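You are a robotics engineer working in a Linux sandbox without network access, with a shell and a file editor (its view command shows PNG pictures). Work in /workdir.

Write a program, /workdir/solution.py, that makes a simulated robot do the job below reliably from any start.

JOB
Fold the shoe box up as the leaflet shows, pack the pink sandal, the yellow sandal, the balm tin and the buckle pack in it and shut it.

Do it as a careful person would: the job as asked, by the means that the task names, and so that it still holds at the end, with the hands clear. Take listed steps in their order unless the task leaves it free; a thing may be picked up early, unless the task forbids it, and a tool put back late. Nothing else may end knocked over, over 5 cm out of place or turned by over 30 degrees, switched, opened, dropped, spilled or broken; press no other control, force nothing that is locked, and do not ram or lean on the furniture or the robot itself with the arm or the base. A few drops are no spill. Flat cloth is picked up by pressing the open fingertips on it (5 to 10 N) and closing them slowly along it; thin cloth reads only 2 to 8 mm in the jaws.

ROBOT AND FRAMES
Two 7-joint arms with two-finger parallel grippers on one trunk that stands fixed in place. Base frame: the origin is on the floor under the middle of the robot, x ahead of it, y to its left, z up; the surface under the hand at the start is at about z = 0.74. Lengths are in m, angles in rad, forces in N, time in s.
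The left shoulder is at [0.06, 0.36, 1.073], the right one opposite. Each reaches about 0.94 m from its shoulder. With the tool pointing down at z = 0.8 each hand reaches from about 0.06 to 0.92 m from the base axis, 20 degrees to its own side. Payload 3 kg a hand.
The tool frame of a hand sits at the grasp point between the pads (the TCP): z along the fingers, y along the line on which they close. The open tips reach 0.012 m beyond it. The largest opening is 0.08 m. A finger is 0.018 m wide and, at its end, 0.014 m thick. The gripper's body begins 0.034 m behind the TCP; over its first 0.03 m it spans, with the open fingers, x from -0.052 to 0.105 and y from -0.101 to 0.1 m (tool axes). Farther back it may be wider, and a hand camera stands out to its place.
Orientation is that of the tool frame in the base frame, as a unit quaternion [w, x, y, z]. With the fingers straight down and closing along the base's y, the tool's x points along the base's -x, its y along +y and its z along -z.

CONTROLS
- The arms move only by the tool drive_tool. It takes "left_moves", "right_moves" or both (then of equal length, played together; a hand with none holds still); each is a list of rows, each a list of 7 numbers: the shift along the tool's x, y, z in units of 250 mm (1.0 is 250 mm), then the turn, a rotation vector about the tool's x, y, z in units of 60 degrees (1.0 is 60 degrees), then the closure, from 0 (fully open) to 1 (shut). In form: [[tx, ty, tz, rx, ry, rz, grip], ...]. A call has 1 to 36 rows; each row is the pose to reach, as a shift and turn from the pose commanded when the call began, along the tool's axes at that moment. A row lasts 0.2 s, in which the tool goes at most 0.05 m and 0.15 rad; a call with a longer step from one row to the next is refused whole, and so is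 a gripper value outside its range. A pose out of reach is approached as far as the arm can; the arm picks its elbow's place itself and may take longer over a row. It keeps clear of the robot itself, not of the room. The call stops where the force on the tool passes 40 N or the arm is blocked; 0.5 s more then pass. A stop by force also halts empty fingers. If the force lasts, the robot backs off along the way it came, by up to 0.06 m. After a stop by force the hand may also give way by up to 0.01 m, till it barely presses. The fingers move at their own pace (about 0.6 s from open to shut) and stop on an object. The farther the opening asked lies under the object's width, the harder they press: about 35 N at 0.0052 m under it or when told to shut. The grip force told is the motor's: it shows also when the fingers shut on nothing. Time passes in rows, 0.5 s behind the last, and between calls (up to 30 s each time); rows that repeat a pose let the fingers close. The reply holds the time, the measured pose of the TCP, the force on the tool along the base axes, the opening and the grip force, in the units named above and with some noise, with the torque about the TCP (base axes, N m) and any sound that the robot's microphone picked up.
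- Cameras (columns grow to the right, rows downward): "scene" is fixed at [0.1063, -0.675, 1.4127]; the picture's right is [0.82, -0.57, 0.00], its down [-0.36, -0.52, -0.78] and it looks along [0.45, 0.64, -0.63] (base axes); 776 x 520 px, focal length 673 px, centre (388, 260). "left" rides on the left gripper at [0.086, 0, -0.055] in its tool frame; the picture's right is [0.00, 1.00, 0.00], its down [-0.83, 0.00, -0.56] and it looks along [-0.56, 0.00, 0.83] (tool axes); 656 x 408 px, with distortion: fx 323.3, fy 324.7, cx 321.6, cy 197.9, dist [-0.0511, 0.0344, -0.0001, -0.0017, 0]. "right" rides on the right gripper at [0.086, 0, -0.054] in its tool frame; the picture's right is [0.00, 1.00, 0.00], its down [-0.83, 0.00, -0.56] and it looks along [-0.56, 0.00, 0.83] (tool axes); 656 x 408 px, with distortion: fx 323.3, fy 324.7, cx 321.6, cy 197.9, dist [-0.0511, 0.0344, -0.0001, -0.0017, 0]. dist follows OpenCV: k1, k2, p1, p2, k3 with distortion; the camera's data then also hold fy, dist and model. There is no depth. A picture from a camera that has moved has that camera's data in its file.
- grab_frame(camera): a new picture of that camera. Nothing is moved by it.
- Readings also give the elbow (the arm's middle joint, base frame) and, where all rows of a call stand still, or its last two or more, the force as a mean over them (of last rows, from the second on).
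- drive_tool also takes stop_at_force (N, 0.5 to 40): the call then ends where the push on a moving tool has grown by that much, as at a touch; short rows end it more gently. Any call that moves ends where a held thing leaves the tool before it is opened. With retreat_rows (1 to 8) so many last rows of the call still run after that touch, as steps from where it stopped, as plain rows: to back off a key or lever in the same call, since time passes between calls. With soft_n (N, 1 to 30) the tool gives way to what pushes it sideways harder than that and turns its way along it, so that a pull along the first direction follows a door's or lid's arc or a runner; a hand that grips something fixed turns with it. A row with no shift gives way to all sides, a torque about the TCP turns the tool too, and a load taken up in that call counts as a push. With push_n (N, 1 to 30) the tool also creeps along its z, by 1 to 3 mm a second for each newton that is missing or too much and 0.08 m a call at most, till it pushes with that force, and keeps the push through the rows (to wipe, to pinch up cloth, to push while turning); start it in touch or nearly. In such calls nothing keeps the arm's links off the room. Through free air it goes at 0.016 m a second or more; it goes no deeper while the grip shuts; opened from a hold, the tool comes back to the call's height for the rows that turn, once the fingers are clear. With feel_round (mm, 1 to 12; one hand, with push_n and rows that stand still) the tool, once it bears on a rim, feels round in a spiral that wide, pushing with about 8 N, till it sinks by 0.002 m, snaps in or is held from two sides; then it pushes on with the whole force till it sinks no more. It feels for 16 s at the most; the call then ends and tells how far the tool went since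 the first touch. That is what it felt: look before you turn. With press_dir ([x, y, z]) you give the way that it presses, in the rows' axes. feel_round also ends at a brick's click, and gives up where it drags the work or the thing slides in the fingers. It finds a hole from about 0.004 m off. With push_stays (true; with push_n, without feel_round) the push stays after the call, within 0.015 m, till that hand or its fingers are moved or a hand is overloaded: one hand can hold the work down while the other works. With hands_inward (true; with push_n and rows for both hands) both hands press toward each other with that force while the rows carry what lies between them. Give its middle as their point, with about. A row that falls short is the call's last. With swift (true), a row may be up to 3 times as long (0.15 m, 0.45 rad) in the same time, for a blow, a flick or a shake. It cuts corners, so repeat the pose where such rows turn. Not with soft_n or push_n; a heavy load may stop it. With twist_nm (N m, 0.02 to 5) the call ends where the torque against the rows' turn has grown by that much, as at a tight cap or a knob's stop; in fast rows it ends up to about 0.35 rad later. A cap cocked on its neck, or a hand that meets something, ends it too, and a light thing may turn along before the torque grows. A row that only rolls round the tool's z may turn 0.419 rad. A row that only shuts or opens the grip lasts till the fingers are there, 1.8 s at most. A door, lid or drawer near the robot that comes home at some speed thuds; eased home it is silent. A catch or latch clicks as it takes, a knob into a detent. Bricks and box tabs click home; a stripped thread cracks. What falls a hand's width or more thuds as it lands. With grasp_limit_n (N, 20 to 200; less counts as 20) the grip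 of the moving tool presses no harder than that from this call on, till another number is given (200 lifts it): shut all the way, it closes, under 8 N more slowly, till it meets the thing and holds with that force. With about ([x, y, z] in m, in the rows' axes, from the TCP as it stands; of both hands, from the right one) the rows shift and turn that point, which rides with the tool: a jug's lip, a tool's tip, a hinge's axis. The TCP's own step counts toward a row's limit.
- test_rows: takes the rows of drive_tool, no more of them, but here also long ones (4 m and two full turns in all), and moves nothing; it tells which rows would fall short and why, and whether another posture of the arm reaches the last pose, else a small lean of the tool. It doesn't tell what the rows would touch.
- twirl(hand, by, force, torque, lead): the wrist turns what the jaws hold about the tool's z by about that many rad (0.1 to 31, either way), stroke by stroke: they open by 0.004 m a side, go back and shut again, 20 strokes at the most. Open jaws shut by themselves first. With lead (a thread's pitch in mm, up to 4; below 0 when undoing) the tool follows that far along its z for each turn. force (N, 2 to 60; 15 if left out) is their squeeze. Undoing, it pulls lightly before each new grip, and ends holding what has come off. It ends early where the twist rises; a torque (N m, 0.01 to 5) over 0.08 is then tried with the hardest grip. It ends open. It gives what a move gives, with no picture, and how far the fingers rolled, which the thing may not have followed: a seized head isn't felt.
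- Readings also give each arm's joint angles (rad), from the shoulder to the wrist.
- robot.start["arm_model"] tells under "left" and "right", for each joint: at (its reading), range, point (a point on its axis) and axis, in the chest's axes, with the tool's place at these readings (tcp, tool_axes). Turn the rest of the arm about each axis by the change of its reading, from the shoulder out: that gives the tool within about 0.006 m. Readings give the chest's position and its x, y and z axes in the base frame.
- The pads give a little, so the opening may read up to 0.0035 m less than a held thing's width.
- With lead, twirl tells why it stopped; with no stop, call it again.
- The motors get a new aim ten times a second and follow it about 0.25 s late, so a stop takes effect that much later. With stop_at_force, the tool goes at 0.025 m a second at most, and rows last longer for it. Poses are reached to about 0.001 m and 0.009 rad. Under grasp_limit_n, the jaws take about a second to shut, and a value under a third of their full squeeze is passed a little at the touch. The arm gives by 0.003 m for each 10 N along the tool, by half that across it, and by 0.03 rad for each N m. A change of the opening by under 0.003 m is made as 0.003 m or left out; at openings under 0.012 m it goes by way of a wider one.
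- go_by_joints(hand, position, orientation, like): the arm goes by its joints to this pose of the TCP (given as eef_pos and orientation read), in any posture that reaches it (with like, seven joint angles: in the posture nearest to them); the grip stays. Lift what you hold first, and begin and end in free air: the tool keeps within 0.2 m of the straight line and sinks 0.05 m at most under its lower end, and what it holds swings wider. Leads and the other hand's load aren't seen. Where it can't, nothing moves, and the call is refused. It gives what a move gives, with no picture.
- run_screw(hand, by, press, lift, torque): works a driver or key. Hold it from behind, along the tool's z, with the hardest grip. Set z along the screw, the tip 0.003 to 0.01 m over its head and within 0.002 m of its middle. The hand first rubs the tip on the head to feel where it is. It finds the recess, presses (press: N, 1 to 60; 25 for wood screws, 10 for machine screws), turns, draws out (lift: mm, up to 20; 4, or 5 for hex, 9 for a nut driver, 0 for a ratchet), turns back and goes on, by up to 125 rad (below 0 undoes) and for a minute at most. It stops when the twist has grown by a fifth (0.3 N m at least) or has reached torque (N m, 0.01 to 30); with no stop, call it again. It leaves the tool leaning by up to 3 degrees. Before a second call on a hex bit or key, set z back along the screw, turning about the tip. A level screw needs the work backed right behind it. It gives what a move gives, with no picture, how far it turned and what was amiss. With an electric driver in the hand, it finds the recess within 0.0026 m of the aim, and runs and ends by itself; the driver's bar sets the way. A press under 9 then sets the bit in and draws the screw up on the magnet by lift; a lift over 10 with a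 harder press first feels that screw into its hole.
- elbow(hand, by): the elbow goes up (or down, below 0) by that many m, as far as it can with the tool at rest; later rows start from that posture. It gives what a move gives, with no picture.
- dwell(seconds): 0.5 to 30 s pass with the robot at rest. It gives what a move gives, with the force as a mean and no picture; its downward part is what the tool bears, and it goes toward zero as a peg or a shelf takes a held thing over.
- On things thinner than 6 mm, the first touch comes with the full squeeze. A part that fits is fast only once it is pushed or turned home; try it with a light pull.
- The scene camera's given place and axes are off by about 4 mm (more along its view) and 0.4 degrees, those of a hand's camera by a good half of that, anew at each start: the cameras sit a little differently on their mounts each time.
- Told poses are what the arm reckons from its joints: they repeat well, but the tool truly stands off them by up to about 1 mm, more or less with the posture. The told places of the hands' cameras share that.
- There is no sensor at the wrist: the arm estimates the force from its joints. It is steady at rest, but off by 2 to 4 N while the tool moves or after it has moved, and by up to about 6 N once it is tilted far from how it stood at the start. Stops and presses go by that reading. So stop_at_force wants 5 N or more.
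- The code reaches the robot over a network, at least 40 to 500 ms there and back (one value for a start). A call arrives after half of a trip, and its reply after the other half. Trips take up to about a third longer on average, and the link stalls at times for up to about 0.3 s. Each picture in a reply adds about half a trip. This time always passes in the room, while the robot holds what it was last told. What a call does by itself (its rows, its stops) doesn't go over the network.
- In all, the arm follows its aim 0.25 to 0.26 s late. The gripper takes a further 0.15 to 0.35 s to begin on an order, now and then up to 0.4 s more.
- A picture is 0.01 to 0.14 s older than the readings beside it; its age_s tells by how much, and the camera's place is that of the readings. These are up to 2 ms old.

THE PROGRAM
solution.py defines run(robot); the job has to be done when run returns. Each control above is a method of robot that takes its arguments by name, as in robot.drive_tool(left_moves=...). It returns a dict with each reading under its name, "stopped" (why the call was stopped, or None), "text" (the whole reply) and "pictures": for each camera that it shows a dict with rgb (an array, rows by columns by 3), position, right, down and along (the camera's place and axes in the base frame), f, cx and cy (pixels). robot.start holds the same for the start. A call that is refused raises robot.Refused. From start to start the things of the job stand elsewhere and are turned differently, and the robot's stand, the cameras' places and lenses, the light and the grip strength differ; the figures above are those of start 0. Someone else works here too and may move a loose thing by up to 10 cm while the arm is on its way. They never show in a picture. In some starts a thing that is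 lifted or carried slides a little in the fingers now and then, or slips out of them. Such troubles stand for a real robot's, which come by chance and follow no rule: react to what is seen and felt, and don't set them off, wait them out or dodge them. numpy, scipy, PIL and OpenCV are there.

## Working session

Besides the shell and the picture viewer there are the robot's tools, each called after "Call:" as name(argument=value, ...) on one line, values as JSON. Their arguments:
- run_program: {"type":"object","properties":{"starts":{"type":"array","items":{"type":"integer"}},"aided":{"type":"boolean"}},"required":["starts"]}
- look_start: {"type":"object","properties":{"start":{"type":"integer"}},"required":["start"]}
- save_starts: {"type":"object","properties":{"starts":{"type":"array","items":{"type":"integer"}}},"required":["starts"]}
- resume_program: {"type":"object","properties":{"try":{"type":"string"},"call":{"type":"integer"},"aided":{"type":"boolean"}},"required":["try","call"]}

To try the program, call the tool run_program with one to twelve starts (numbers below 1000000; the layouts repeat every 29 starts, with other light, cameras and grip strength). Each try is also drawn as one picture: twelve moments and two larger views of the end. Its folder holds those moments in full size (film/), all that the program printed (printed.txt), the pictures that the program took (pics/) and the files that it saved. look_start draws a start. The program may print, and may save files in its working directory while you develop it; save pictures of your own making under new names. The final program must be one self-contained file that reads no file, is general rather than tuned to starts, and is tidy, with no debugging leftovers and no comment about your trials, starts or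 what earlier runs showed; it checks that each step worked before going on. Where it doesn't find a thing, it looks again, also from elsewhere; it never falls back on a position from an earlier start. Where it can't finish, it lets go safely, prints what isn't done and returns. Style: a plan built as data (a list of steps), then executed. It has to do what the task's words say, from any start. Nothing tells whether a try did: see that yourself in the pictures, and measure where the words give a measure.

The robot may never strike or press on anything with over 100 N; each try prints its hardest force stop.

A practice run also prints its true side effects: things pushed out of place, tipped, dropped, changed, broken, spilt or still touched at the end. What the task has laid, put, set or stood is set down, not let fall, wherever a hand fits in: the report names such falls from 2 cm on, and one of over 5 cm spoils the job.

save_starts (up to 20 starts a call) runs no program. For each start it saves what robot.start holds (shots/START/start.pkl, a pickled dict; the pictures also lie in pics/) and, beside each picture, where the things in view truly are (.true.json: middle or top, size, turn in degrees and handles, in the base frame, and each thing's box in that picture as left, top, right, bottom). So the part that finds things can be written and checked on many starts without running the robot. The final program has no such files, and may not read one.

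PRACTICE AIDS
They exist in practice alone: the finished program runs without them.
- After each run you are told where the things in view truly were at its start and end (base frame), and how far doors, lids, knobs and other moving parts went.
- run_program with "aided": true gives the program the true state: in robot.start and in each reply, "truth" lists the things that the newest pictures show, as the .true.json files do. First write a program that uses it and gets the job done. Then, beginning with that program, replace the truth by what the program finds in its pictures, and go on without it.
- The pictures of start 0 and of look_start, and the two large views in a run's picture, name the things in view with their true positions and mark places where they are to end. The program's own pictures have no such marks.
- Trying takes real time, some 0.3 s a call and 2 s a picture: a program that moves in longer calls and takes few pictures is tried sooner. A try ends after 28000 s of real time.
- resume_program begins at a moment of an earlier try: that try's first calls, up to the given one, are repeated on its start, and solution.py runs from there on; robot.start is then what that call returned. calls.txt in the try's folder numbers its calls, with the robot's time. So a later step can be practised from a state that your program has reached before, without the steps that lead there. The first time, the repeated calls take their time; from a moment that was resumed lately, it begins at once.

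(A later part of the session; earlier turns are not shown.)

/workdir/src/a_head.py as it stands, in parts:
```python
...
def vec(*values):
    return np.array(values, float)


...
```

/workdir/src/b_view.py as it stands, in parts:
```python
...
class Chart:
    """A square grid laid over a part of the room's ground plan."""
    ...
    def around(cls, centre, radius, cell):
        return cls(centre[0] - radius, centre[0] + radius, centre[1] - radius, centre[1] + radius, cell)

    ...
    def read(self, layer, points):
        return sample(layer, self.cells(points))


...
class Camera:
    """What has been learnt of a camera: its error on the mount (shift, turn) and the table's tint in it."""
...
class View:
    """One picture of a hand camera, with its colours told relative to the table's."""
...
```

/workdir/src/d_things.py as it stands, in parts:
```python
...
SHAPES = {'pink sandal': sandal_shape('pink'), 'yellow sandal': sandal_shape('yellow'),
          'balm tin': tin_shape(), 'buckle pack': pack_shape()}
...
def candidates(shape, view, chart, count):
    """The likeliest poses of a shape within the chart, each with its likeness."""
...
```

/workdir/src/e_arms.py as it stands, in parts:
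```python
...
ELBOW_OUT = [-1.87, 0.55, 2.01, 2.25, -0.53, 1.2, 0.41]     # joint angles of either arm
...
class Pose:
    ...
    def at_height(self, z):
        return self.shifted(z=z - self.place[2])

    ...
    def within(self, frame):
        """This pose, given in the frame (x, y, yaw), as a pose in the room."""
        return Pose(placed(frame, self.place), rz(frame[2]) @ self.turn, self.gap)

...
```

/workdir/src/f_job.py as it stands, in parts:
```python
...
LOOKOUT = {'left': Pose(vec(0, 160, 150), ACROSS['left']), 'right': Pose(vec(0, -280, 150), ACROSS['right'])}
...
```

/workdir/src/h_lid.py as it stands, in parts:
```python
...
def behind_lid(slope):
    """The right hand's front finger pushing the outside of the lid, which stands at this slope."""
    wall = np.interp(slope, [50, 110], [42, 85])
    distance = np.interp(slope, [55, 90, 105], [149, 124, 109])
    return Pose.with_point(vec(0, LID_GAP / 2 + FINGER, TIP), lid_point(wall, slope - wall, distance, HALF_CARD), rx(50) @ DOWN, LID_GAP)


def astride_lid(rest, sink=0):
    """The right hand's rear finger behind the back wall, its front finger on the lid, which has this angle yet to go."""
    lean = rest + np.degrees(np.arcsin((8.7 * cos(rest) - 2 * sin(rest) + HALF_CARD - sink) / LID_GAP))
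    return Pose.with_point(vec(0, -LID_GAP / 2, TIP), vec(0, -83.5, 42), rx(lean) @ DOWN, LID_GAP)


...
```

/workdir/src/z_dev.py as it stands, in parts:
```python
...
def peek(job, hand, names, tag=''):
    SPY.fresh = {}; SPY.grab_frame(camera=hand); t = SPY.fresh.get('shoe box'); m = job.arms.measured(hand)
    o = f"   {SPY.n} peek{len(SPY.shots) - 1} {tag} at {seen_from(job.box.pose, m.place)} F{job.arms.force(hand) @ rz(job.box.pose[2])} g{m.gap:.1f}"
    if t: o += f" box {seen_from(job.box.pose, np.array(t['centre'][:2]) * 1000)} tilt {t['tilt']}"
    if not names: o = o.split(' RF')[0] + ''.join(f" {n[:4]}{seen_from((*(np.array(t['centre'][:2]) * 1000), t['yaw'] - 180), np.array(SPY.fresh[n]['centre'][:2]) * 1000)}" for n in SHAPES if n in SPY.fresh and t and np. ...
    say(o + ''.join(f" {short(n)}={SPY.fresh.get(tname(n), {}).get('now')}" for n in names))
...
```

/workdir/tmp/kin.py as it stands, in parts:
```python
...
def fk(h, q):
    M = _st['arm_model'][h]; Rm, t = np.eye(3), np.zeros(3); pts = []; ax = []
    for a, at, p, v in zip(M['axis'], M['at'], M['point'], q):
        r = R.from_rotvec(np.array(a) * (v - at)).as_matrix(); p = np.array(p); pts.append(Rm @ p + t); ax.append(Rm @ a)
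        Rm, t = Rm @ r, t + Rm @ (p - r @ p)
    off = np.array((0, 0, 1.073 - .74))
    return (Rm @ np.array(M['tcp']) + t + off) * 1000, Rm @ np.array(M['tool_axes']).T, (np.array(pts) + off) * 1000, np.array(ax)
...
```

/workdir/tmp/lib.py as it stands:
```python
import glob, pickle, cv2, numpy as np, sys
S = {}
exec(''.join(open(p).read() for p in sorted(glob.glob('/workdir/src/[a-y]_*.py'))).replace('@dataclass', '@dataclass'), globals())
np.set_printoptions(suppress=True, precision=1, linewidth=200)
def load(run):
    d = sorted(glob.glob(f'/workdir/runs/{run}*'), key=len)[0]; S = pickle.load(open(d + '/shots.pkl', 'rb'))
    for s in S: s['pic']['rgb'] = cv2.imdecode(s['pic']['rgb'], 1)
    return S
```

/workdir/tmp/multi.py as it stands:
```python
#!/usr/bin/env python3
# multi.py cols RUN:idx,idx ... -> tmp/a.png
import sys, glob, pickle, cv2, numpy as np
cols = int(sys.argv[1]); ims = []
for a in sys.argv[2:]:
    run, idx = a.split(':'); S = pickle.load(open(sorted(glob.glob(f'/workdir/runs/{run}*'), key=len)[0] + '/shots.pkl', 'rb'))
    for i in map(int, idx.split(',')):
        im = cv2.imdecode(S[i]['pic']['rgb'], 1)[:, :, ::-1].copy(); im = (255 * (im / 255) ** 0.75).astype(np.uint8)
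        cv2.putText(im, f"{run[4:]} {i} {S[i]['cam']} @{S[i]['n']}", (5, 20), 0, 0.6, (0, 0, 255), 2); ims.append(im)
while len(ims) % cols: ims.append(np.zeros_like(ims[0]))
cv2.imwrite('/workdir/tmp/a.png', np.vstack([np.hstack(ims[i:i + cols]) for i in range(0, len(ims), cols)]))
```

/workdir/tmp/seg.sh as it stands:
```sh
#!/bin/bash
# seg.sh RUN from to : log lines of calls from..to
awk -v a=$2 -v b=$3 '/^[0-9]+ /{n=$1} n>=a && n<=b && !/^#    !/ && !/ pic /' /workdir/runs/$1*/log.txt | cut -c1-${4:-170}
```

```bash
cd /workdir; tmp/seg.sh 083_start5 579 596 260; python3 tmp/kin.py | head -3; grep -o "'left_joint angles[^]]*]" -m1 runs/083_start5/log.txt; sed -n 1,20p tmp/ik.py
```

```text
579 1200s shut_lid:1403 | l [1.8 98.3 42.4] F[0.3 4.9 -0.5] g60.0 | r [0.4 -74.9 73.2] F[1.8 -1.6 -0.2] g58.5
#    580 peek93 astride RF[ 1.8 -1.6 -0.2] at [ 1.8 98.3 42.4] F[ 0.3  4.9 -0.5] g60.0 box [-0.8  2.9] tilt 0 bw=90.5 lid=41.1 fla=None nw=None fw=99.0
581 1202s shut_lid:1405 | l [0.7 154.8 144.9] F[0.1 1.9 1. ] g60.0 | r [0.3 -73.8 73.4] F[0.1 0.1 2.3] g58.9
582 1204s shut_lid:1406 | l [0.7 154.3 145.2] F[-0.1 0.6 -0.1] g60.0 | r [0.6 -66.4 70.4] F[0.1 -1.9 3.9] g58.9
#    583 peek94 rest 29.4 RF[ 0.1 -1.9  3.9] at [  0.7 154.3 145.2] F[-0.1  0.6 -0.1] g60.0 box [-0.5  9.9] tilt 0 bw=90.5 lid=54.1 fla=50.4 nw=98.8 fw=99.0
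584 1207s shut_lid:1409 | l [1.1 91.5 117.3] F[-0.3 2.5 3. ] g60.0 | r [0.4 -65.8 69.2] F[0.7 -0.2 0.7] g58.9
#    585 peek95 rest 27.9 RF[ 0.7 -0.2  0.7] at [  1.1  91.5 117.3] F[-0.3  2.5  3. ] g60.0 box [-0.1  6. ] tilt 0 bw=90.4 lid=61.1 fla=63.9 nw=98.7 fw=None
586 1209s shut_lid:1409 | l [1.3 84.4 102. ] F[-1.3 4.4 2.7] g60.0 | r [0.9 -67.4 69.1] F[0.7 -2.5 1.4] g59.3
#    587 peek96 rest 28.5 RF[ 0.7 -2.5  1.4] at [  1.3  84.4 102. ] F[-1.3  4.4  2.7] g60.0 box [ 0.5 -0. ] tilt 0 bw=88.0 lid=67.6 fla=78.4 nw=None fw=None
588 1211s shut_lid:1409 | l [1.6 75. 100.1] F[-0.2 5.7 3. ] g60.0 | r [0.7 -67.9 69.1] F[0.6 -4. 1.4] g59.3
#    589 peek97 rest 28.8 RF[ 0.6 -4.   1.4] at [  1.6  75.  100.1] F[-0.2  5.7  3. ] g60.0 box [ 0.5 -0. ] tilt 0 bw=86.8 lid=65.5 fla=100.9 nw=None fw=None
590 1212s shut_lid:1413 | l [1.7 77. 91. ] F[0.4 4.1 2.4] g60.0 | r [0.3 -65.7 68.9] F[-0.2 -3.4 3.5] g58.9
#    591 peek98 rest 24.7 RF[-0.2 -3.4  3.5] at [ 1.7 77.  91. ] F[0.4 4.1 2.4] g60.0 box [-0.5 -0.1] tilt 0 bw=87.5 lid=68.4 fla=103.0 nw=None fw=None
592 1214s shut_lid:1413 | l [1.1 77.4 82.1] F[0. 3.9 0.9] g60.0 | r [0.2 -66.2 68.5] F[1. -1.9 2.4] g58.9
   ! right hand out of reach, approached as far as the arm can: row 2 (row 2: joint 1, 6 at its end (1 is at the shoulder); short by 0.004 m and 0.07 rad)
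# >> shut the lid: a pose is out of reach
593 1216s withdraw:929 | l [0.9 76.5 209.6] F[-0.1 1. -1.3] g60.0 | r [0.1 -65. 68.3] F[1.7 -0.1 2.2] g58.9
594 1218s withdraw:929 | l [1.2 76.1 210.1] F[-0.2 1.2 -0.2] g60.0 | r [-1.4 -66.2 197.1] F[-0.1 -0.9 1.9] g58.9
   ! right hand out of reach, approached as far as the arm can: row 4 (row 4: joint 1, 6 at its end (1 is at the shoulder); short by 0.013 m and 0.017 rad)
595 1219s withdraw:929 | l [1.3 76.2 210. ] F[-0.4 1. 0.6] g60.0 | r [-1.2 -66.9 209.3] F[-0.3 0.4 0.8] g58.9
596 1222s withdraw:931 | l [0.8 82.1 210. ] F[0. 0.6 -0.2] g60.0 | r [-1.6 -67.9 209.5] F[0.3 0.1 0.9] g61.9
   ! right hand out of reach, approached as far as the arm can: row 1 (row 1: joint 1, 6 at its end (1 is at the shoulder); short by 0.014 m and 0.122 rad)
# >> taking the hands away: a pose is out of reach
[[-2.86 -1.73 -2.86  0.1  -2.86 -0.58 -3.65]
 [ 2.86  1.73  2.86  3.04  2.86  3.12  2.08]]
left [429. -68.  17.] elbow [349. 327. 481.] j5 [428.  86. 182.] j6 [428.  86. 182.] j7 [428. -34. 111.] ax6 [1. 0. 0.]
import pickle, numpy as np
from scipy.spatial.transform import Rotation as R
from scipy.optimize import least_squares
st = pickle.load(open('/workdir/shots/0/start.pkl', 'rb')); np.set_printoptions(precision=2, suppress=True)
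for h, s in (('left', 1), ('right', -1)):
    M = st['arm_model'][h]; J = [dict(axis=a, at=b, point=c) for a, b, c in zip(M['axis'], M['at'], M['point'])]
    def fk(q):
        Rm, t = np.eye(3), np.zeros(3); pts = []
        for j, a in zip(J, q):
            r = R.from_rotvec(np.array(j['axis']) * (a - j['at'])).as_matrix(); p = np.array(j['point']); pts.append(Rm @ p + t)
            Rm, t = Rm @ r, t + Rm @ (p - r @ p)
        return Rm @ np.array(M['tcp']) + t + (0, 0, 1.073), Rm @ np.array(M['tool_axes']).T, pts
    def res(q):
        p, r, pts = fk(q)
        return np.r_[p - (0.54, s * 0.36, 1.08), R.from_matrix(r @ np.diag([-1, 1, -1])).as_rotvec(), pts[3][1] - s * 0.51]
    print(h, least_squares(res, [-0.9, 0.5, 1, 2, -0.4, 1, 0]).x)
```

```bash
cd /workdir; cat > tmp/post.py <<'EOF'
exec(open('/workdir/tmp/lib.py').read())
import importlib.util; sp = importlib.util.spec_from_file_location('kin', '/workdir/tmp/kin.py'); kin = importlib.util.module_from_spec(sp); sp.loader.exec_module(kin)
np.set_printoptions(precision=2, suppress=True, linewidth=200)
def swivel(h, q):
    p, T, pts, ax = kin.fk(h, q); sh = pts[1]; w = pts[4]; d = (w - sh) / np.linalg.norm(w - sh); up = Z - d * d[2]; up /= np.linalg.norm(up); out = np.cross(Z, d) * np.sign(sh[1]); out /= np.linalg.norm(out)
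    e = pts[3] - sh; return np.degrees(np.arctan2(e @ out, e @ up))
def ik(h, pose, sw, q0):
    def res(q):
        p, T, _, _ = kin.fk(h, q); return np.r_[(p - pose.place) / 100, Rotation.from_matrix(T @ pose.turn.T).as_rotvec(), (swivel(h, q) - sw) / 60]
    r = least_squares(res, q0); return r.x, r.cost
if __name__ == '__main__':
  for x in (378, 474, 665):
    for nm, pose in (('look', LOOKOUT['right'].at_height(210)), ('behind50', behind_lid(50)), ('ast45', astride_lid(45)), ('ast0', astride_lid(0))):
        pose = pose.within((x, 90, 0)); q = np.array([0.5, .5, 0, 2, 0, 1, 0.]); o = []
        for sw in (0, 15, 30, 45, 60):
            q, c = ik('right', pose, sw, q); o.append(f'{sw}:{q[[0,1,2,4,5]]}' + ('X' if c > 1e-6 else ''))
        print(x, nm, *o)
  print(swivel('right', ELBOW_OUT), swivel('left', ELBOW_OUT), kin.fk('right', ELBOW_OUT)[0], kin.fk('left', ELBOW_OUT)[0])
EOF
python3 tmp/post.py | sed 's/  */ /g; s/\[ /[/g'
```

```text
378 look 0:[0.49 -0.37 -0. 0. 0.7 ] 15:[1.05 -0.44 -0.62 -0.37 0.74] 30:[1.4 -0.61 -0.99 -0.68 0.86] 45:[1.59 -0.83 -1.17 -0.91 1.03] 60:[1.7 -1.07 -1.26 -1.08 1.23]
378 behind50 0:[0.31 0.01 -0. 1.57 0.82] 15:[-1.24 0.26 1.54 1.46 0.58] 30:[-1.28 0.52 1.55 1.28 0.34] 45:[-1.32 0.78 1.51 0.83 0.12] 60:[-1.41 1.05 1.13 -0.91 0.14]
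378 ast45 0:[0.75 0.35 -0. 2.05 0.69] 15:[0.1 0.44 0.64 2.02 0.48] 30:[-0.24 0.64 0.97 2.05 0.27] 45:[-0.41 0.89 1.12 2.25 0.06] 60:[-0.63 1.25 0.98 3.98 0.03]
378 ast0 0:[0.93 0.39 -0. 0.49 0.22] 15:[0.2 0.49 0.57 -0.57 0.23] 30:[-0.16 0.69 0.88 -1.07 0.42] 45:[-0.36 0.91 1.08 -1.32 0.64] 60:[-0.48 1.14 1.21 -1.49 0.86]
474 look 0:[0.39 -0.11 0. 0. 0.7 ] 15:[1.56 -0.27 -1.19 -0.38 0.75] 30:[1.76 -0.52 -1.39 -0.69 0.87] 45:[1.84 -0.77 -1.43 -0.93 1.04] 60:[1.89 -1.02 -1.43 -1.11 1.24]
474 behind50 0:[0.23 0.2 -0. 1.43 0.85] 15:[-0.7 0.32 0.94 1.26 0.63] 30:[-1.01 0.56 1.23 1. 0.41] 45:[-1.16 0.81 1.3 0.44 0.23] 60:[-1.27 1.1 1.2 -0.58 0.26]
474 ast45 0:[0.62 0.47 -0. 1.8 0.71] 15:[0.12 0.54 0.52 1.7 0.49] 30:[-0.2 0.7 0.87 1.57 0.27] 45:[-0.4 0.91 1.09 1.36 0.06] 60:[-0.54 1.13 1.19 0.75 -0.15]X
474 ast0 0:[0.77 0.51 -0. 0.37 0.34] 15:[0.21 0.58 0.48 -0.36 0.34] 30:[-0.13 0.75 0.8 -0.86 0.49] 45:[-0.33 0.96 1.02 -1.16 0.68] 60:[-0.45 1.18 1.18 -1.37 0.88]
665 look 0:[0.27 0.37 -0. 0. 0.88] 15:[-0.3 0.45 0.63 -0.33 0.92] 30:[-0.61 0.63 1.01 -0.62 1.01] 45:[-0.75 0.83 1.24 -0.87 1.15] 60:[-0.81 1.05 1.41 -1.09 1.31]
665 behind50 0:[0.14 0.58 -0. 1.18 0.96] 15:[-0.26 0.63 0.45 0.94 0.78] 30:[-0.57 0.77 0.8 0.62 0.63] 45:[-0.78 0.97 1.02 0.18 0.54] 60:[-0.91 1.2 1.16 -0.31 0.56]
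665 ast45 0:[0.44 0.81 -0. 1.37 0.8 ] 15:[0.15 0.84 0.35 1.13 0.63] 30:[-0.1 0.94 0.66 0.81 0.47] 45:[-0.3 1.1 0.89 0.33 0.35] 60:[-0.46 1.31 1.05 -0.3 0.35]
665 ast0 0:[0.56 0.85 -0. 0.23 0.68] 15:[0.27 0.89 0.34 -0.17 0.68] 30:[0.04 0.99 0.63 -0.55 0.75] 45:[-0.12 1.14 0.88 -0.86 0.86] 60:[-0.23 1.3 1.1 -1.13 1. ]
32.46571878314947 32.458967051631085 [539.91 -359.15 340.72] [539.77 359.08 340.73]
```

```bash
cd /workdir; cat > tmp/t10.py <<'EOF'
exec(open('/workdir/tmp/lib.py').read())
import re, os
from multiprocessing import Pool
def one(d):
    run = os.path.basename(d); S = pickle.load(open(d + '/shots.pkl', 'rb')); L = pickle.load(open(d + '/states.pkl', 'rb'))['looks'][-1]; o = []
    for l in open(d + '/notes.txt'):
        m = re.search(r'peek(\d+) (set|over) (\w+ \w+)', l)
        if not m: continue
        s = S[int(m.group(1))]; s['pic']['rgb'] = cv2.imdecode(s['pic']['rgb'], 1); T = {t['name']: t for t in s['truth']}
        v = View(Camera(*L['cams'][s['cam']]), s['pic']); b = np.array(T['shoe box']['centre'][:2]) * 1000
        for name in ([m.group(3)] if not (m.group(2) == 'over' and 'buckle' in m.group(3)) else SHAPES):
            c = max(candidates(SHAPES[name], v, Chart.around(b, 190, 2), 4), key=lambda c: c[1]); t = np.array(T[name]['centre'][:2]) * 1000 if name in T else vec(0, 0)
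            o.append(f'{m.group(2)[0]}{name[0:2]} {c[1]:.2f}/{np.linalg.norm(c[0][:2] - t):.0f}')
    return run[9:] + ' ' + ' '.join(o)
if __name__ == '__main__':
    cv2.setNumThreads(1)
    for r in Pool(8).map(one, sorted(glob.glob('/workdir/runs/083_*'))): print(r)
EOF
time python3 tmp/t10.py; python3 tmp/multi.py 3 083_start5:72,84,89,90 083_start26:96,97
```

```text
0 spi 0.84/8 opi 0.87/5 sye 0.94/4 oye 0.94/3 sba 0.80/2 oba 0.87/0 sbu 0.63/1 opi 0.88/5 oye 0.66/5 oba 0.84/0 obu 0.73/0
12 spi 0.84/7 opi 0.85/5 sye 0.87/8 oye 0.87/4 sba 0.82/1 oba 0.88/2 sbu 0.67/2 opi 0.88/5 oye 0.68/3 oba 0.83/1 obu 0.76/1
13 spi 0.91/4 opi 0.86/4 sye 0.87/8 oye 0.86/2 sba 0.77/3 oba 0.87/2 sbu 0.63/1 opi 0.88/4 oye 0.63/5 oba 0.84/2 obu 0.72/3
15 spi 0.84/9 opi 0.86/5 sye 0.95/3 oye 0.91/3 sba 0.78/1 oba 0.88/1 sbu 0.64/1 opi 0.89/5 oye 0.65/6 oba 0.83/1 obu 0.71/1
21 spi 0.91/3 opi 0.87/1 sye 0.89/7 oye 0.85/1 sba 0.74/1 oba 0.87/1 sbu 0.68/2 opi 0.88/2 oye 0.67/2 oba 0.88/0 obu 0.73/1
22 spi 0.90/2 opi 0.86/4 sye 0.88/6 oye 0.88/4 sba 0.78/1 oba 0.87/3 sbu 0.67/2 opi 0.87/5 oye 0.71/5 oba 0.85/3 obu 0.71/4
24 spi 0.84/7 opi 0.85/7 sye 0.94/4 oye 0.89/4 sba 0.81/1 oba 0.85/2 sbu 0.52/2 opi 0.89/7 oye 0.59/5 oba 0.80/2 obu 0.85/1
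26 spi 0.91/5 opi 0.86/5 sye 0.94/3 oye 0.90/5 sba 0.71/3 oba 0.86/5 sbu 0.65/1 opi 0.87/4 oye 0.61/11 oba 0.80/5 obu 0.68/3
3 spi 0.84/7 opi 0.87/5 sye 0.94/6 oye 0.91/2 sba 0.76/1 oba 0.87/2 sbu 0.60/2 opi 0.88/5 oye 0.69/5 oba 0.82/2 obu 0.74/3
5 spi 0.91/5 opi 0.86/3 sye 0.87/6 oye 0.85/1 sba 0.75/3 oba 0.88/3 sbu 0.68/2 opi 0.88/3 oye 0.64/3 oba 0.88/3 obu 0.68/2
real	0m8.514s
user	0m15.825s
sys	0m0.470s
```

View /workdir/tmp/a.png

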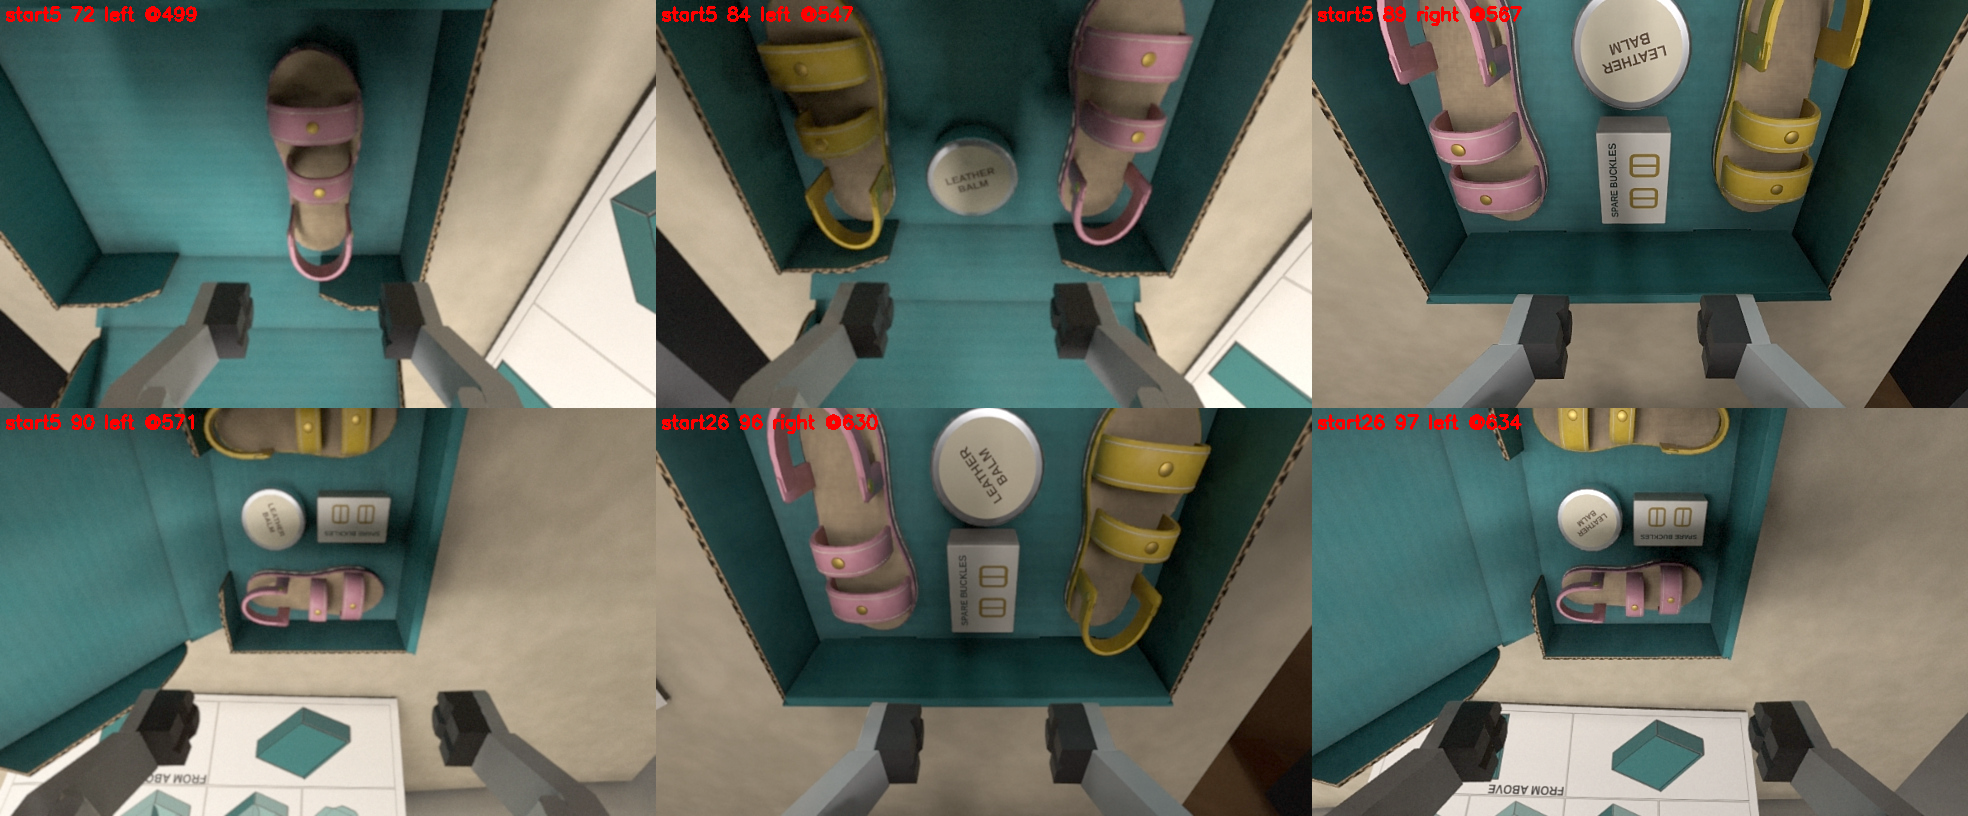

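```bash
cd /workdir; grep -h -B3 -A1 -E "slipped|left the tool|leaves" runs/08*/log.txt | grep -v " pic " | grep -v '^#    !' | cut -c1-190 | head -60; grep -l -E "slipped|left the tool" runs/08*/log.txt
```

```text
29 57s pick:1456 | l [-111.3 332.1 199.8] F[-0.7 -0.6 -0.5] g79.6 | r [32. -385.2 19.2] F[0.2 -1.4 0. ] g54.0
30 59s pick:1457 | l [-111.4 332.2 199.9] F[-0.7 -0.6 -0.5] g79.6 | r [31.9 -385.3 19.3] F[0.2 -1.5 0. ] g32.9
31 64s set_down:1477 | l [-111.4 332.3 199.8] F[-1.2 -0.2 -0.4] g79.6 | r [-15.5 -440.4 49.5] F[1.8 0.9 0. ] g16.4
   ! stopped in row 7 (right hand): the held thing left the tool; the commanded pose is now the measured one
# >> make room for folding: stopped in row 7 (right hand): the held thing left the tool; the commanded pose is now the measured one
32 65s withdraw:895 | l [-111.4 332.1 199.9] F[-0.8 0.4 -0.4] g79.6 | r [-15.6 -440. 34.4] F[0.2 1. 0.7] g0.0
--
281 576s lock_tabs:1222 | l [-0.3 67.6 20. ] F[-0.6 -0. -1.2] g34.0 | r [-0.3 -195.2 16. ] F[-1.1 -5.5 23.9] g69.7
282 577s lock_tabs:1222 | l [-0.1 69.4 19.9] F[-0.2 -2.4 -0.4] g30.2 | r [-0.3 -195. 16.1] F[-0.4 -1.2 21.8] g69.7
283 579s lock_tabs:1222 | l [-0.2 72.6 20.1] F[-2.3 -0.1 -0.7] g23.2 | r [-0.2 -195. 16.1] F[0.2 -1.2 21.1] g69.7
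   ! stopped in row 2 (left hand): the held thing left the tool; the commanded pose is now the measured one
284 580s lock_tabs:1222 | l [-0.2 72.6 21. ] F[0.3 -7.4 -1.9] g22.7 | r [-0.2 -194.9 16.1] F[-0.2 -1. 22. ] g69.7
--
253 478s roll_in:1215 | l [1.3 63.6 22. ] F[0.1 -0.9 4.8] g40.3 | r [-0.3 -194.3 15.9] F[-3.5 -2.9 23. ] g69.8
254 480s lock_tabs:1222 | l [1.4 66.9 20. ] F[1.1 -1.3 0.3] g34.9 | r [-0.3 -194.3 15.9] F[-3.6 -2.9 23.2] g69.8
255 480s lock_tabs:1222 | l [1.1 69.4 20.7] F[1.3 -2.4 0.4] g29.5 | r [-0.3 -194.2 15.9] F[-3.5 -2.6 23.1] g69.8
   ! stopped in row 2 (left hand): the held thing left the tool; the commanded pose is now the measured one
256 482s lock_tabs:1222 | l [0.6 71.5 20.4] F[1.3 -5. 1.2] g25.9 | r [-0.3 -193.9 15.9] F[-3.2 -1.8 22.7] g69.8
--
522 995s pick:1456 | l [-38.8 363.1 20.6] F[0.8 0.3 1.6] g68.3 | r [-129.5 -444.6 380.7] F[2.3 -0.5 -0.3] g79.6
523 997s pick:1457 | l [-38.9 363.2 20.6] F[0.8 0.2 1.6] g46.6 | r [-129.6 -444.6 380.7] F[2.3 -0.4 -0.2] g79.6
524 998s set_down:1477 | l [-38.7 360.2 104.5] F[2.2 0.6 -0.7] g34.7 | r [-129.4 -444.4 380.7] F[1. -2.7 -0.7] g79.6
   ! stopped in row 5 (left hand): the held thing left the tool; the commanded pose is now the measured one
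# >> pack the balm tin: stopped in row 5 (left hand): the held thing left the tool; the commanded pose is now the measured one
525 1002s withdraw:895 | l [-38.5 360.6 33.1] F[0.1 -0.4 0.8] g0.0 | r [-129.5 -444.5 380.7] F[0.7 -0.8 -0.1] g79.6
--
42 76s pick:1456 | l [-27.6 358.7 200.2] F[-0.7 0.1 0.1] g80.0 | r [202.9 -213.2 20.1] F[-0. 0.5 1.1] g54.0
43 78s pick:1457 | l [-27.6 358.7 200.1] F[-0.8 0.2 0.1] g80.0 | r [202.9 -213.2 20.3] F[-0.4 0.7 1.6] g33.0
44 80s set_down:1477 | l [-27.7 358.6 200.2] F[0. 0. -0.1] g80.0 | r [236.6 -253.9 65.4] F[-1.7 -1.1 0.9] g28.3
   ! stopped in row 5 (right hand): the held thing left the tool; the commanded pose is now the measured one
# >> make room for folding: stopped in row 5 (right hand): the held thing left the tool; the commanded pose is now the measured one
45 83s withdraw:895 | l [-27.6 358.7 200.2] F[0.1 0. -0.3] g80.0 | r [236.5 -253.7 12.1] F[-1.1 1. 0.1] g0.0
--
500 974s pick:1456 | l [301.1 120.4 19.9] F[1.9 2.9 0. ] g67.8 | r [1. -278.7 206.2] F[0.7 1.1 1.5] g79.6
501 976s pick:1457 | l [301. 120.4 20.7] F[2.3 1.9 -0.6] g46.4 | r [1. -278.7 206.2] F[0.8 1.1 1.5] g79.6
502 978s set_down:1477 | l [285.1 111.6 105.7] F[0.8 1.5 0.3] g26.7 | r [1. -278.5 206.2] F[0.7 1. 0.6] g79.6
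   ! stopped in row 5 (left hand): the held thing left the tool; the commanded pose is now the measured one
# >> pack the balm tin: stopped in row 5 (left hand): the held thing left the tool; the commanded pose is now the measured one
503 982s withdraw:895 | l [285.3 110.9 34.4] F[-0.1 2.2 1.9] g0.0 | r [1. -278.4 206.2] F[1. 1. 0.4] g79.6
--
272 508s roll_in:1215 | l [-0.2 64.7 19. ] F[-1. -2.6 0.1] g40.3 | r [-0.3 -194.4 16.3] F[-4.7 -5.7 23. ] g70.1
273 510s lock_tabs:1222 | l [-0.4 66.9 18.3] F[2.2 -6.1 -0.1] g36.5 | r [-0.1 -193.9 16.2] F[-3. -2.9 20.4] g70.1
274 511s lock_tabs:1222 | l [-0.3 71. 19.2] F[0.2 -1.1 -1.9] g28.2 | r [-0.1 -193.9 16.2] F[-0.9 -2.3 22.3] g70.1
   ! stopped in row 2 (left hand): the held thing left the tool; the commanded pose is now the measured one
275 512s lock_tabs:1222 | l [-0.2 71.8 19.6] F[0.7 -3.2 -0.7] g26.2 | r [-0.1 -193.9 16.2] F[-0.8 -2. 22.2] g70.1
--
230 472s roll_in:1215 | l [0.9 63.3 21.6] F[-0.6 -0.3 2.3] g40.1 | r [-0. -195.1 15.6] F[-3.6 -1.9 21.2] g70.0
231 474s lock_tabs:1222 | l [0.9 66. 20.2] F[-0.6 -2.4 -0.5] g36.0 | r [-0. -195.1 15.6] F[-3.8 -2. 21.1] g70.0
232 475s lock_tabs:1222 | l [0.7 69. 20.2] F[-0.8 -1.8 -1.9] g29.3 | r [-0. -195.1 15.6] F[-3.9 -1.9 21.2] g70.0
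   ! stopped in row 2 (left hand): the held thing left the tool; the commanded pose is now the measured one
233 476s lock_tabs:1222 | l [0.4 71. 20.9] F[3.7 -3.5 -1.2] g25.7 | r [0.1 -194.7 15.5] F[-3.5 -1.5 22.8] g70.0
--
293 609s roll_in:1212 | l [0.9 69. 47.4] F[1.3 -0.1 4.1] g40.3 | r [-0.1 -194.3 15.8] F[-3.9 -5.7 22.4] g70.3
294 613s roll_in:1215 | l [-0.1 64.7 20.3] F[0.7 7.2 4.8] g40.7 | r [-0. -194.4 15.8] F[-3.4 -5.8 21.9] g70.3
295 614s lock_tabs:1222 | l [-0.3 66.8 20.5] F[0.7 -1.5 0.8] g35.7 | r [-0. -194.4 15.8] F[-3.5 -5.5 21.9] g70.3
   ! stopped in row 2 (left hand): the held thing left the tool; the commanded pose is now the measured one
296 616s lock_tabs:1222 | l [0.2 70.3 19.4] F[-1.1 -1.4 0.2] g30.0 | r [-0. -194.3 15.8] F[-3.3 -5.2 21.8] g70.3
--
83 147s set_down:1492 | l [0.5 160.1 150.5] F[-0.8 -1.2 -0.2] g79.7 | r [122.3 -429.7 97. ] F[-1.3 -0.1 -0.7] g4.5
   ! heard: thud
runs/081_start0/log.txt
runs/081_start10/log.txt
runs/081_start13/log.txt
runs/081_start14/log.txt
runs/081_start15/log.txt
runs/081_start27/log.txt
runs/081_start5/log.txt
runs/082_start15/log.txt
runs/082_start23/log.txt
runs/083_start0/log.txt
runs/083_start13/log.txt
runs/083_start15/log.txt
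runs/083_start21/log.txt
runs/083_start22/log.txt
runs/083_start26/log.txt
runs/083_start3/log.txt
```

```bash
cd /workdir; for s in 5 26 3; do a=$(grep "^12 @" runs/083_start$s/notes.txt | sed -E 's/12 @([0-9]+).*/\1/'); b=$(grep "^13 @" runs/083_start$s/notes.txt | sed -E 's/13 @([0-9]+).*/\1/'); echo "== $s $a $b"; tmp/seg.sh 083_start$s $a $b 400 | grep -E "roll_in|lock_tabs|look|!|>>" | sed -E 's/ \| r .*//; s/^[0-9]+ [0-9]+s //; s/lock_tabs:[0-9]+ \| l/L/; s/roll_in:[0-9]+ \| l/R/' | grep -v "pushed\|push_n\|push " | awk '/^L/{n++; if (n>5 && n%4) next} !/^L/{if (!/!/) n=0} {print}' | cut -c1-130; done
```

```text
== 5 270 337
#    270 look43 d[-0.2  0.7] -0.1 err [-0.5 -1.8] -0.4 fw=40(39)
   ! left hand out of reach, approached as far as the arm can: row 1
#    274 look44 d[-1.  -0.2] -0.0 err [-0.5 -1.9] -0.5
#    283 look45 d[-1.3  1. ] 0.4 err [ 0.3 -1.7] -0.0 fs=92 ffe=88
#    290 look46 d[1.9 0.3] -0.4 err [ 0.2 -1.6] -0.4 ns=92 nfe=87
R [-1.1 211.8 99.7] F[1. 1. 1.7] g39.9
R [-0.7 117.2 104.9] F[1.9 3.5 0. ] g39.9
R [-0.3 65.1 67.2] F[-0.6 6.1 6. ] g39.5
R [1. 63.4 63.5] F[-1.2 4.9 5.9] g39.9
#    297 look47 d[-0.1  4.4] 0.0 err [0.2 2.8] -0.4 fw=56(50) wt=-12(37) iw=80(8) fbe=85(88) nbe=90(90)
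# >> roll the inner wall in till its tabs click: the tabs have not clicked home
#    302 look48 d[ 0.  -3.7] 0.0 err [ 0.1 -0.9] -0.4 wt=-22(37) iw=70(8) fbe=91(88) nbe=94(90)
#    311 look49 d[-1.8  0.2] 0.3 err [-0.5 -1.6] -0.1 wt=-23(37) iw=70(8) fs=92
#    318 look50 d[ 1.7 -0. ] -0.3 err [ 0.1 -1.7] -0.4 wt=-23(37) iw=71(8) ns=93
R [-0.1 159.8 141.9] F[-0.4 0.5 -0.3] g39.9
R [0.2 83. 99.4] F[0.2 2.2 0.3] g39.5
R [0.7 65.6 67.4] F[-0.1 4.1 4.6] g39.5
R [0.4 69.5 48.3] F[0.9 0.3 5.4] g39.9
R [0.3 64.6 21. ] F[0.3 -1.2 1.1] g40.3
L [0.1 67.2 20.6] F[1. -1.7 1.5] g35.3
L [-0.2 69.8 21.1] F[0.4 -0.7 1.8] g30.4
L [-0.1 72.8 20.8] F[0.1 -2.5 3.5] g25.5
L [0. 80.2 22. ] F[-1.8 8.2 6.2] g9.1
L [0. 80.4 22.1] F[-2. 3.4 6.5] g9.1
L [-0.2 81.1 21.3] F[1.8 -4.9 1.2] g12.2
   ! heard: click, click
#    337 look51 d[ 0.3 -1.1] -0.0 err [ 0.4 -2.8] -0.4 fw=88(90) wt=78(81) iw=115(98)
== 26 277 372
#    277 look43 d[1.2 0.3] -0.2 err [ 1.  -2.1] -0.8 fw=41(38)
#    280 look44 d[-1.4 -0. ] -0.0 err [ 1.6 -2.1] -0.9
#    289 look45 d[-1.1  0.6] 0.3 err [ 1.5 -2.4] -0.6 fs=92
#    296 look46 d[ 1.9 -0. ] -0.3 err [ 1.4 -2.5] -0.9 ns=91 nfe=87
R [1.5 210.7 101.3] F[-1.1 1.4 0.3] g40.0
R [-0.7 116.9 105.3] F[-2.4 4.1 0.7] g39.8
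R [-0.5 65.7 68. ] F[0.6 4.1 4.8] g39.5
R [0.4 64.8 64.3] F[-2.3 0.2 3.5] g39.9
#    303 look47 d[0.5 3.9] -0.1 err [2.  1.4] -1.0 fw=54(50) wt=0(38) iw=46(7) fbe=84(87) nbe=91(89)
# >> roll the inner wall in till its tabs click: the tabs have not clicked home
#    308 look48 d[-0.7 -1.4] 0.1 err [1.2 1. ] 0.1 wt=1(38) iw=47(7)
#    317 look49 d[-1.9 -1.3] 0.5 err [ 0.3 -1.3] -0.4 wt=1(38) iw=48(7) fs=91
#    324 look50 d[ 1.3 -0.2] -0.2 err [ 0.7 -1.5] -0.7 wt=1(38) iw=48(7) ns=92
R [-0. 162.3 139.7] F[-0.3 0.1 -0.4] g39.8
R [0.4 82.2 97.3] F[0.6 0.3 0.4] g39.6
R [0.6 65.3 66.7] F[-0.5 4.3 3.5] g39.4
R [0.7 65.3 62. ] F[-1.2 3.6 3.9] g40.0
#    332 look51 d[0.1 2.1] -0.0 err [0.8 0.6] -0.7 fw=53(51) wt=1(39) iw=57(13)
# >> roll the inner wall in till its tabs click: the tabs have not clicked home
#    337 look52 d[-0.   0.2] -0.1 err [0.8 0.8] -0.8 wt=2(39) iw=57(13)
#    346 look53 d[-0.8 -0.2] 0.2 err [ 0.  -0.4] -0.6 wt=2(39) iw=57(13) fs=92
#    353 look54 d[2.  0.8] -0.3 err [0.  0.3] 0.1 wt=2(39) iw=57(13) ns=92
R [-0.2 151.5 142.4] F[1. -1.2 0.1] g40.0
R [0.2 76.3 92.3] F[-0.2 3.3 0.1] g39.8
R [0.4 65.2 66.5] F[0.7 2.1 3.6] g39.8
R [0.5 69.3 47.4] F[-1.6 0. 2.9] g40.0
R [0.2 63.4 20.7] F[-1.7 -0.1 3.5] g40.3
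L [-0.1 66.9 19.4] F[1.2 1. -0.7] g34.5
   ! stopped in row 2 (left hand): the held thing left the tool; the commanded pose is now the measured one
L [-0.3 69. 18.9] F[-0.7 -2.4 -0.3] g32.1
L [-0. 72.4 20.1] F[-2.8 0.7 -0.7] g25.2
L [0.1 73.3 20. ] F[-1. -5.1 0.6] g22.7
L [-0. 74.3 19.4] F[0.6 3.6 0.4] g21.5
L [0.2 80.2 20.8] F[-1.3 2.7 -2.6] g12.5
   ! heard: click, click
#    372 look55 d[ 0.1 -2.4] 0.0 err [ 0.2 -3.1] 0.1 fw=87(90) wt=115(81) iw=60(98) fbe=91(87)
== 3 205 243
#    205 look33 d[-0.1  0.9] 0.0 err [0.5 0.1] 0.3 fw=39(38)
   ! left hand out of reach, approached as far as the arm can: row 1
#    209 look34 d[-1.3  0. ] -0.0 err [0.2 0.1] 0.3
#    218 look35 d[-1.1  0.4] 0.3 err [0.1 0.5] 0.6 fs=91 ffe=86
#    225 look36 d[2.9 0.3] -0.5 err [ 0.1 -0.2] 0.1 ns=93 nfe=88(88)
R [0.6 212.5 97.3] F[-2.1 -1.4 1.1] g40.0
R [0.6 116.8 104.7] F[-2.3 1.1 -1.8] g39.6
R [0.6 65.5 67.7] F[-1.8 2.6 3.6] g39.2
R [1.3 69.1 47.5] F[0.8 -1.5 4. ] g40.3
R [0.7 63.7 20.1] F[-0.4 -3.4 0.9] g39.2
L [0.9 66.8 19.5] F[0. -2.8 0.4] g33.5
   ! stopped in row 2 (left hand): the held thing left the tool; the commanded pose is now the measured one
L [0.5 68.9 20.1] F[-1.2 -1.6 -0.1] g29.2
   ! stopped in row 2 (left hand): the held thing left the tool; the commanded pose is now the measured one
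L [-0.1 71.1 20.2] F[0.8 -6.5 0.3] g25.9
L [-0.3 73.9 20.3] F[-0.5 -7.9 0.5] g22.7
L [-0.3 75.1 19.6] F[0.2 2.4 -1.4] g20.5
L [-0. 80.8 20.7] F[-3.2 2.9 -2.6] g13.3
   ! heard: click, click
#    243 look37 d[-0.6  2.6] 0.1 err [0.5 1.4] 0.3 fw=90(90) wt=73(82) iw=60(97)
```

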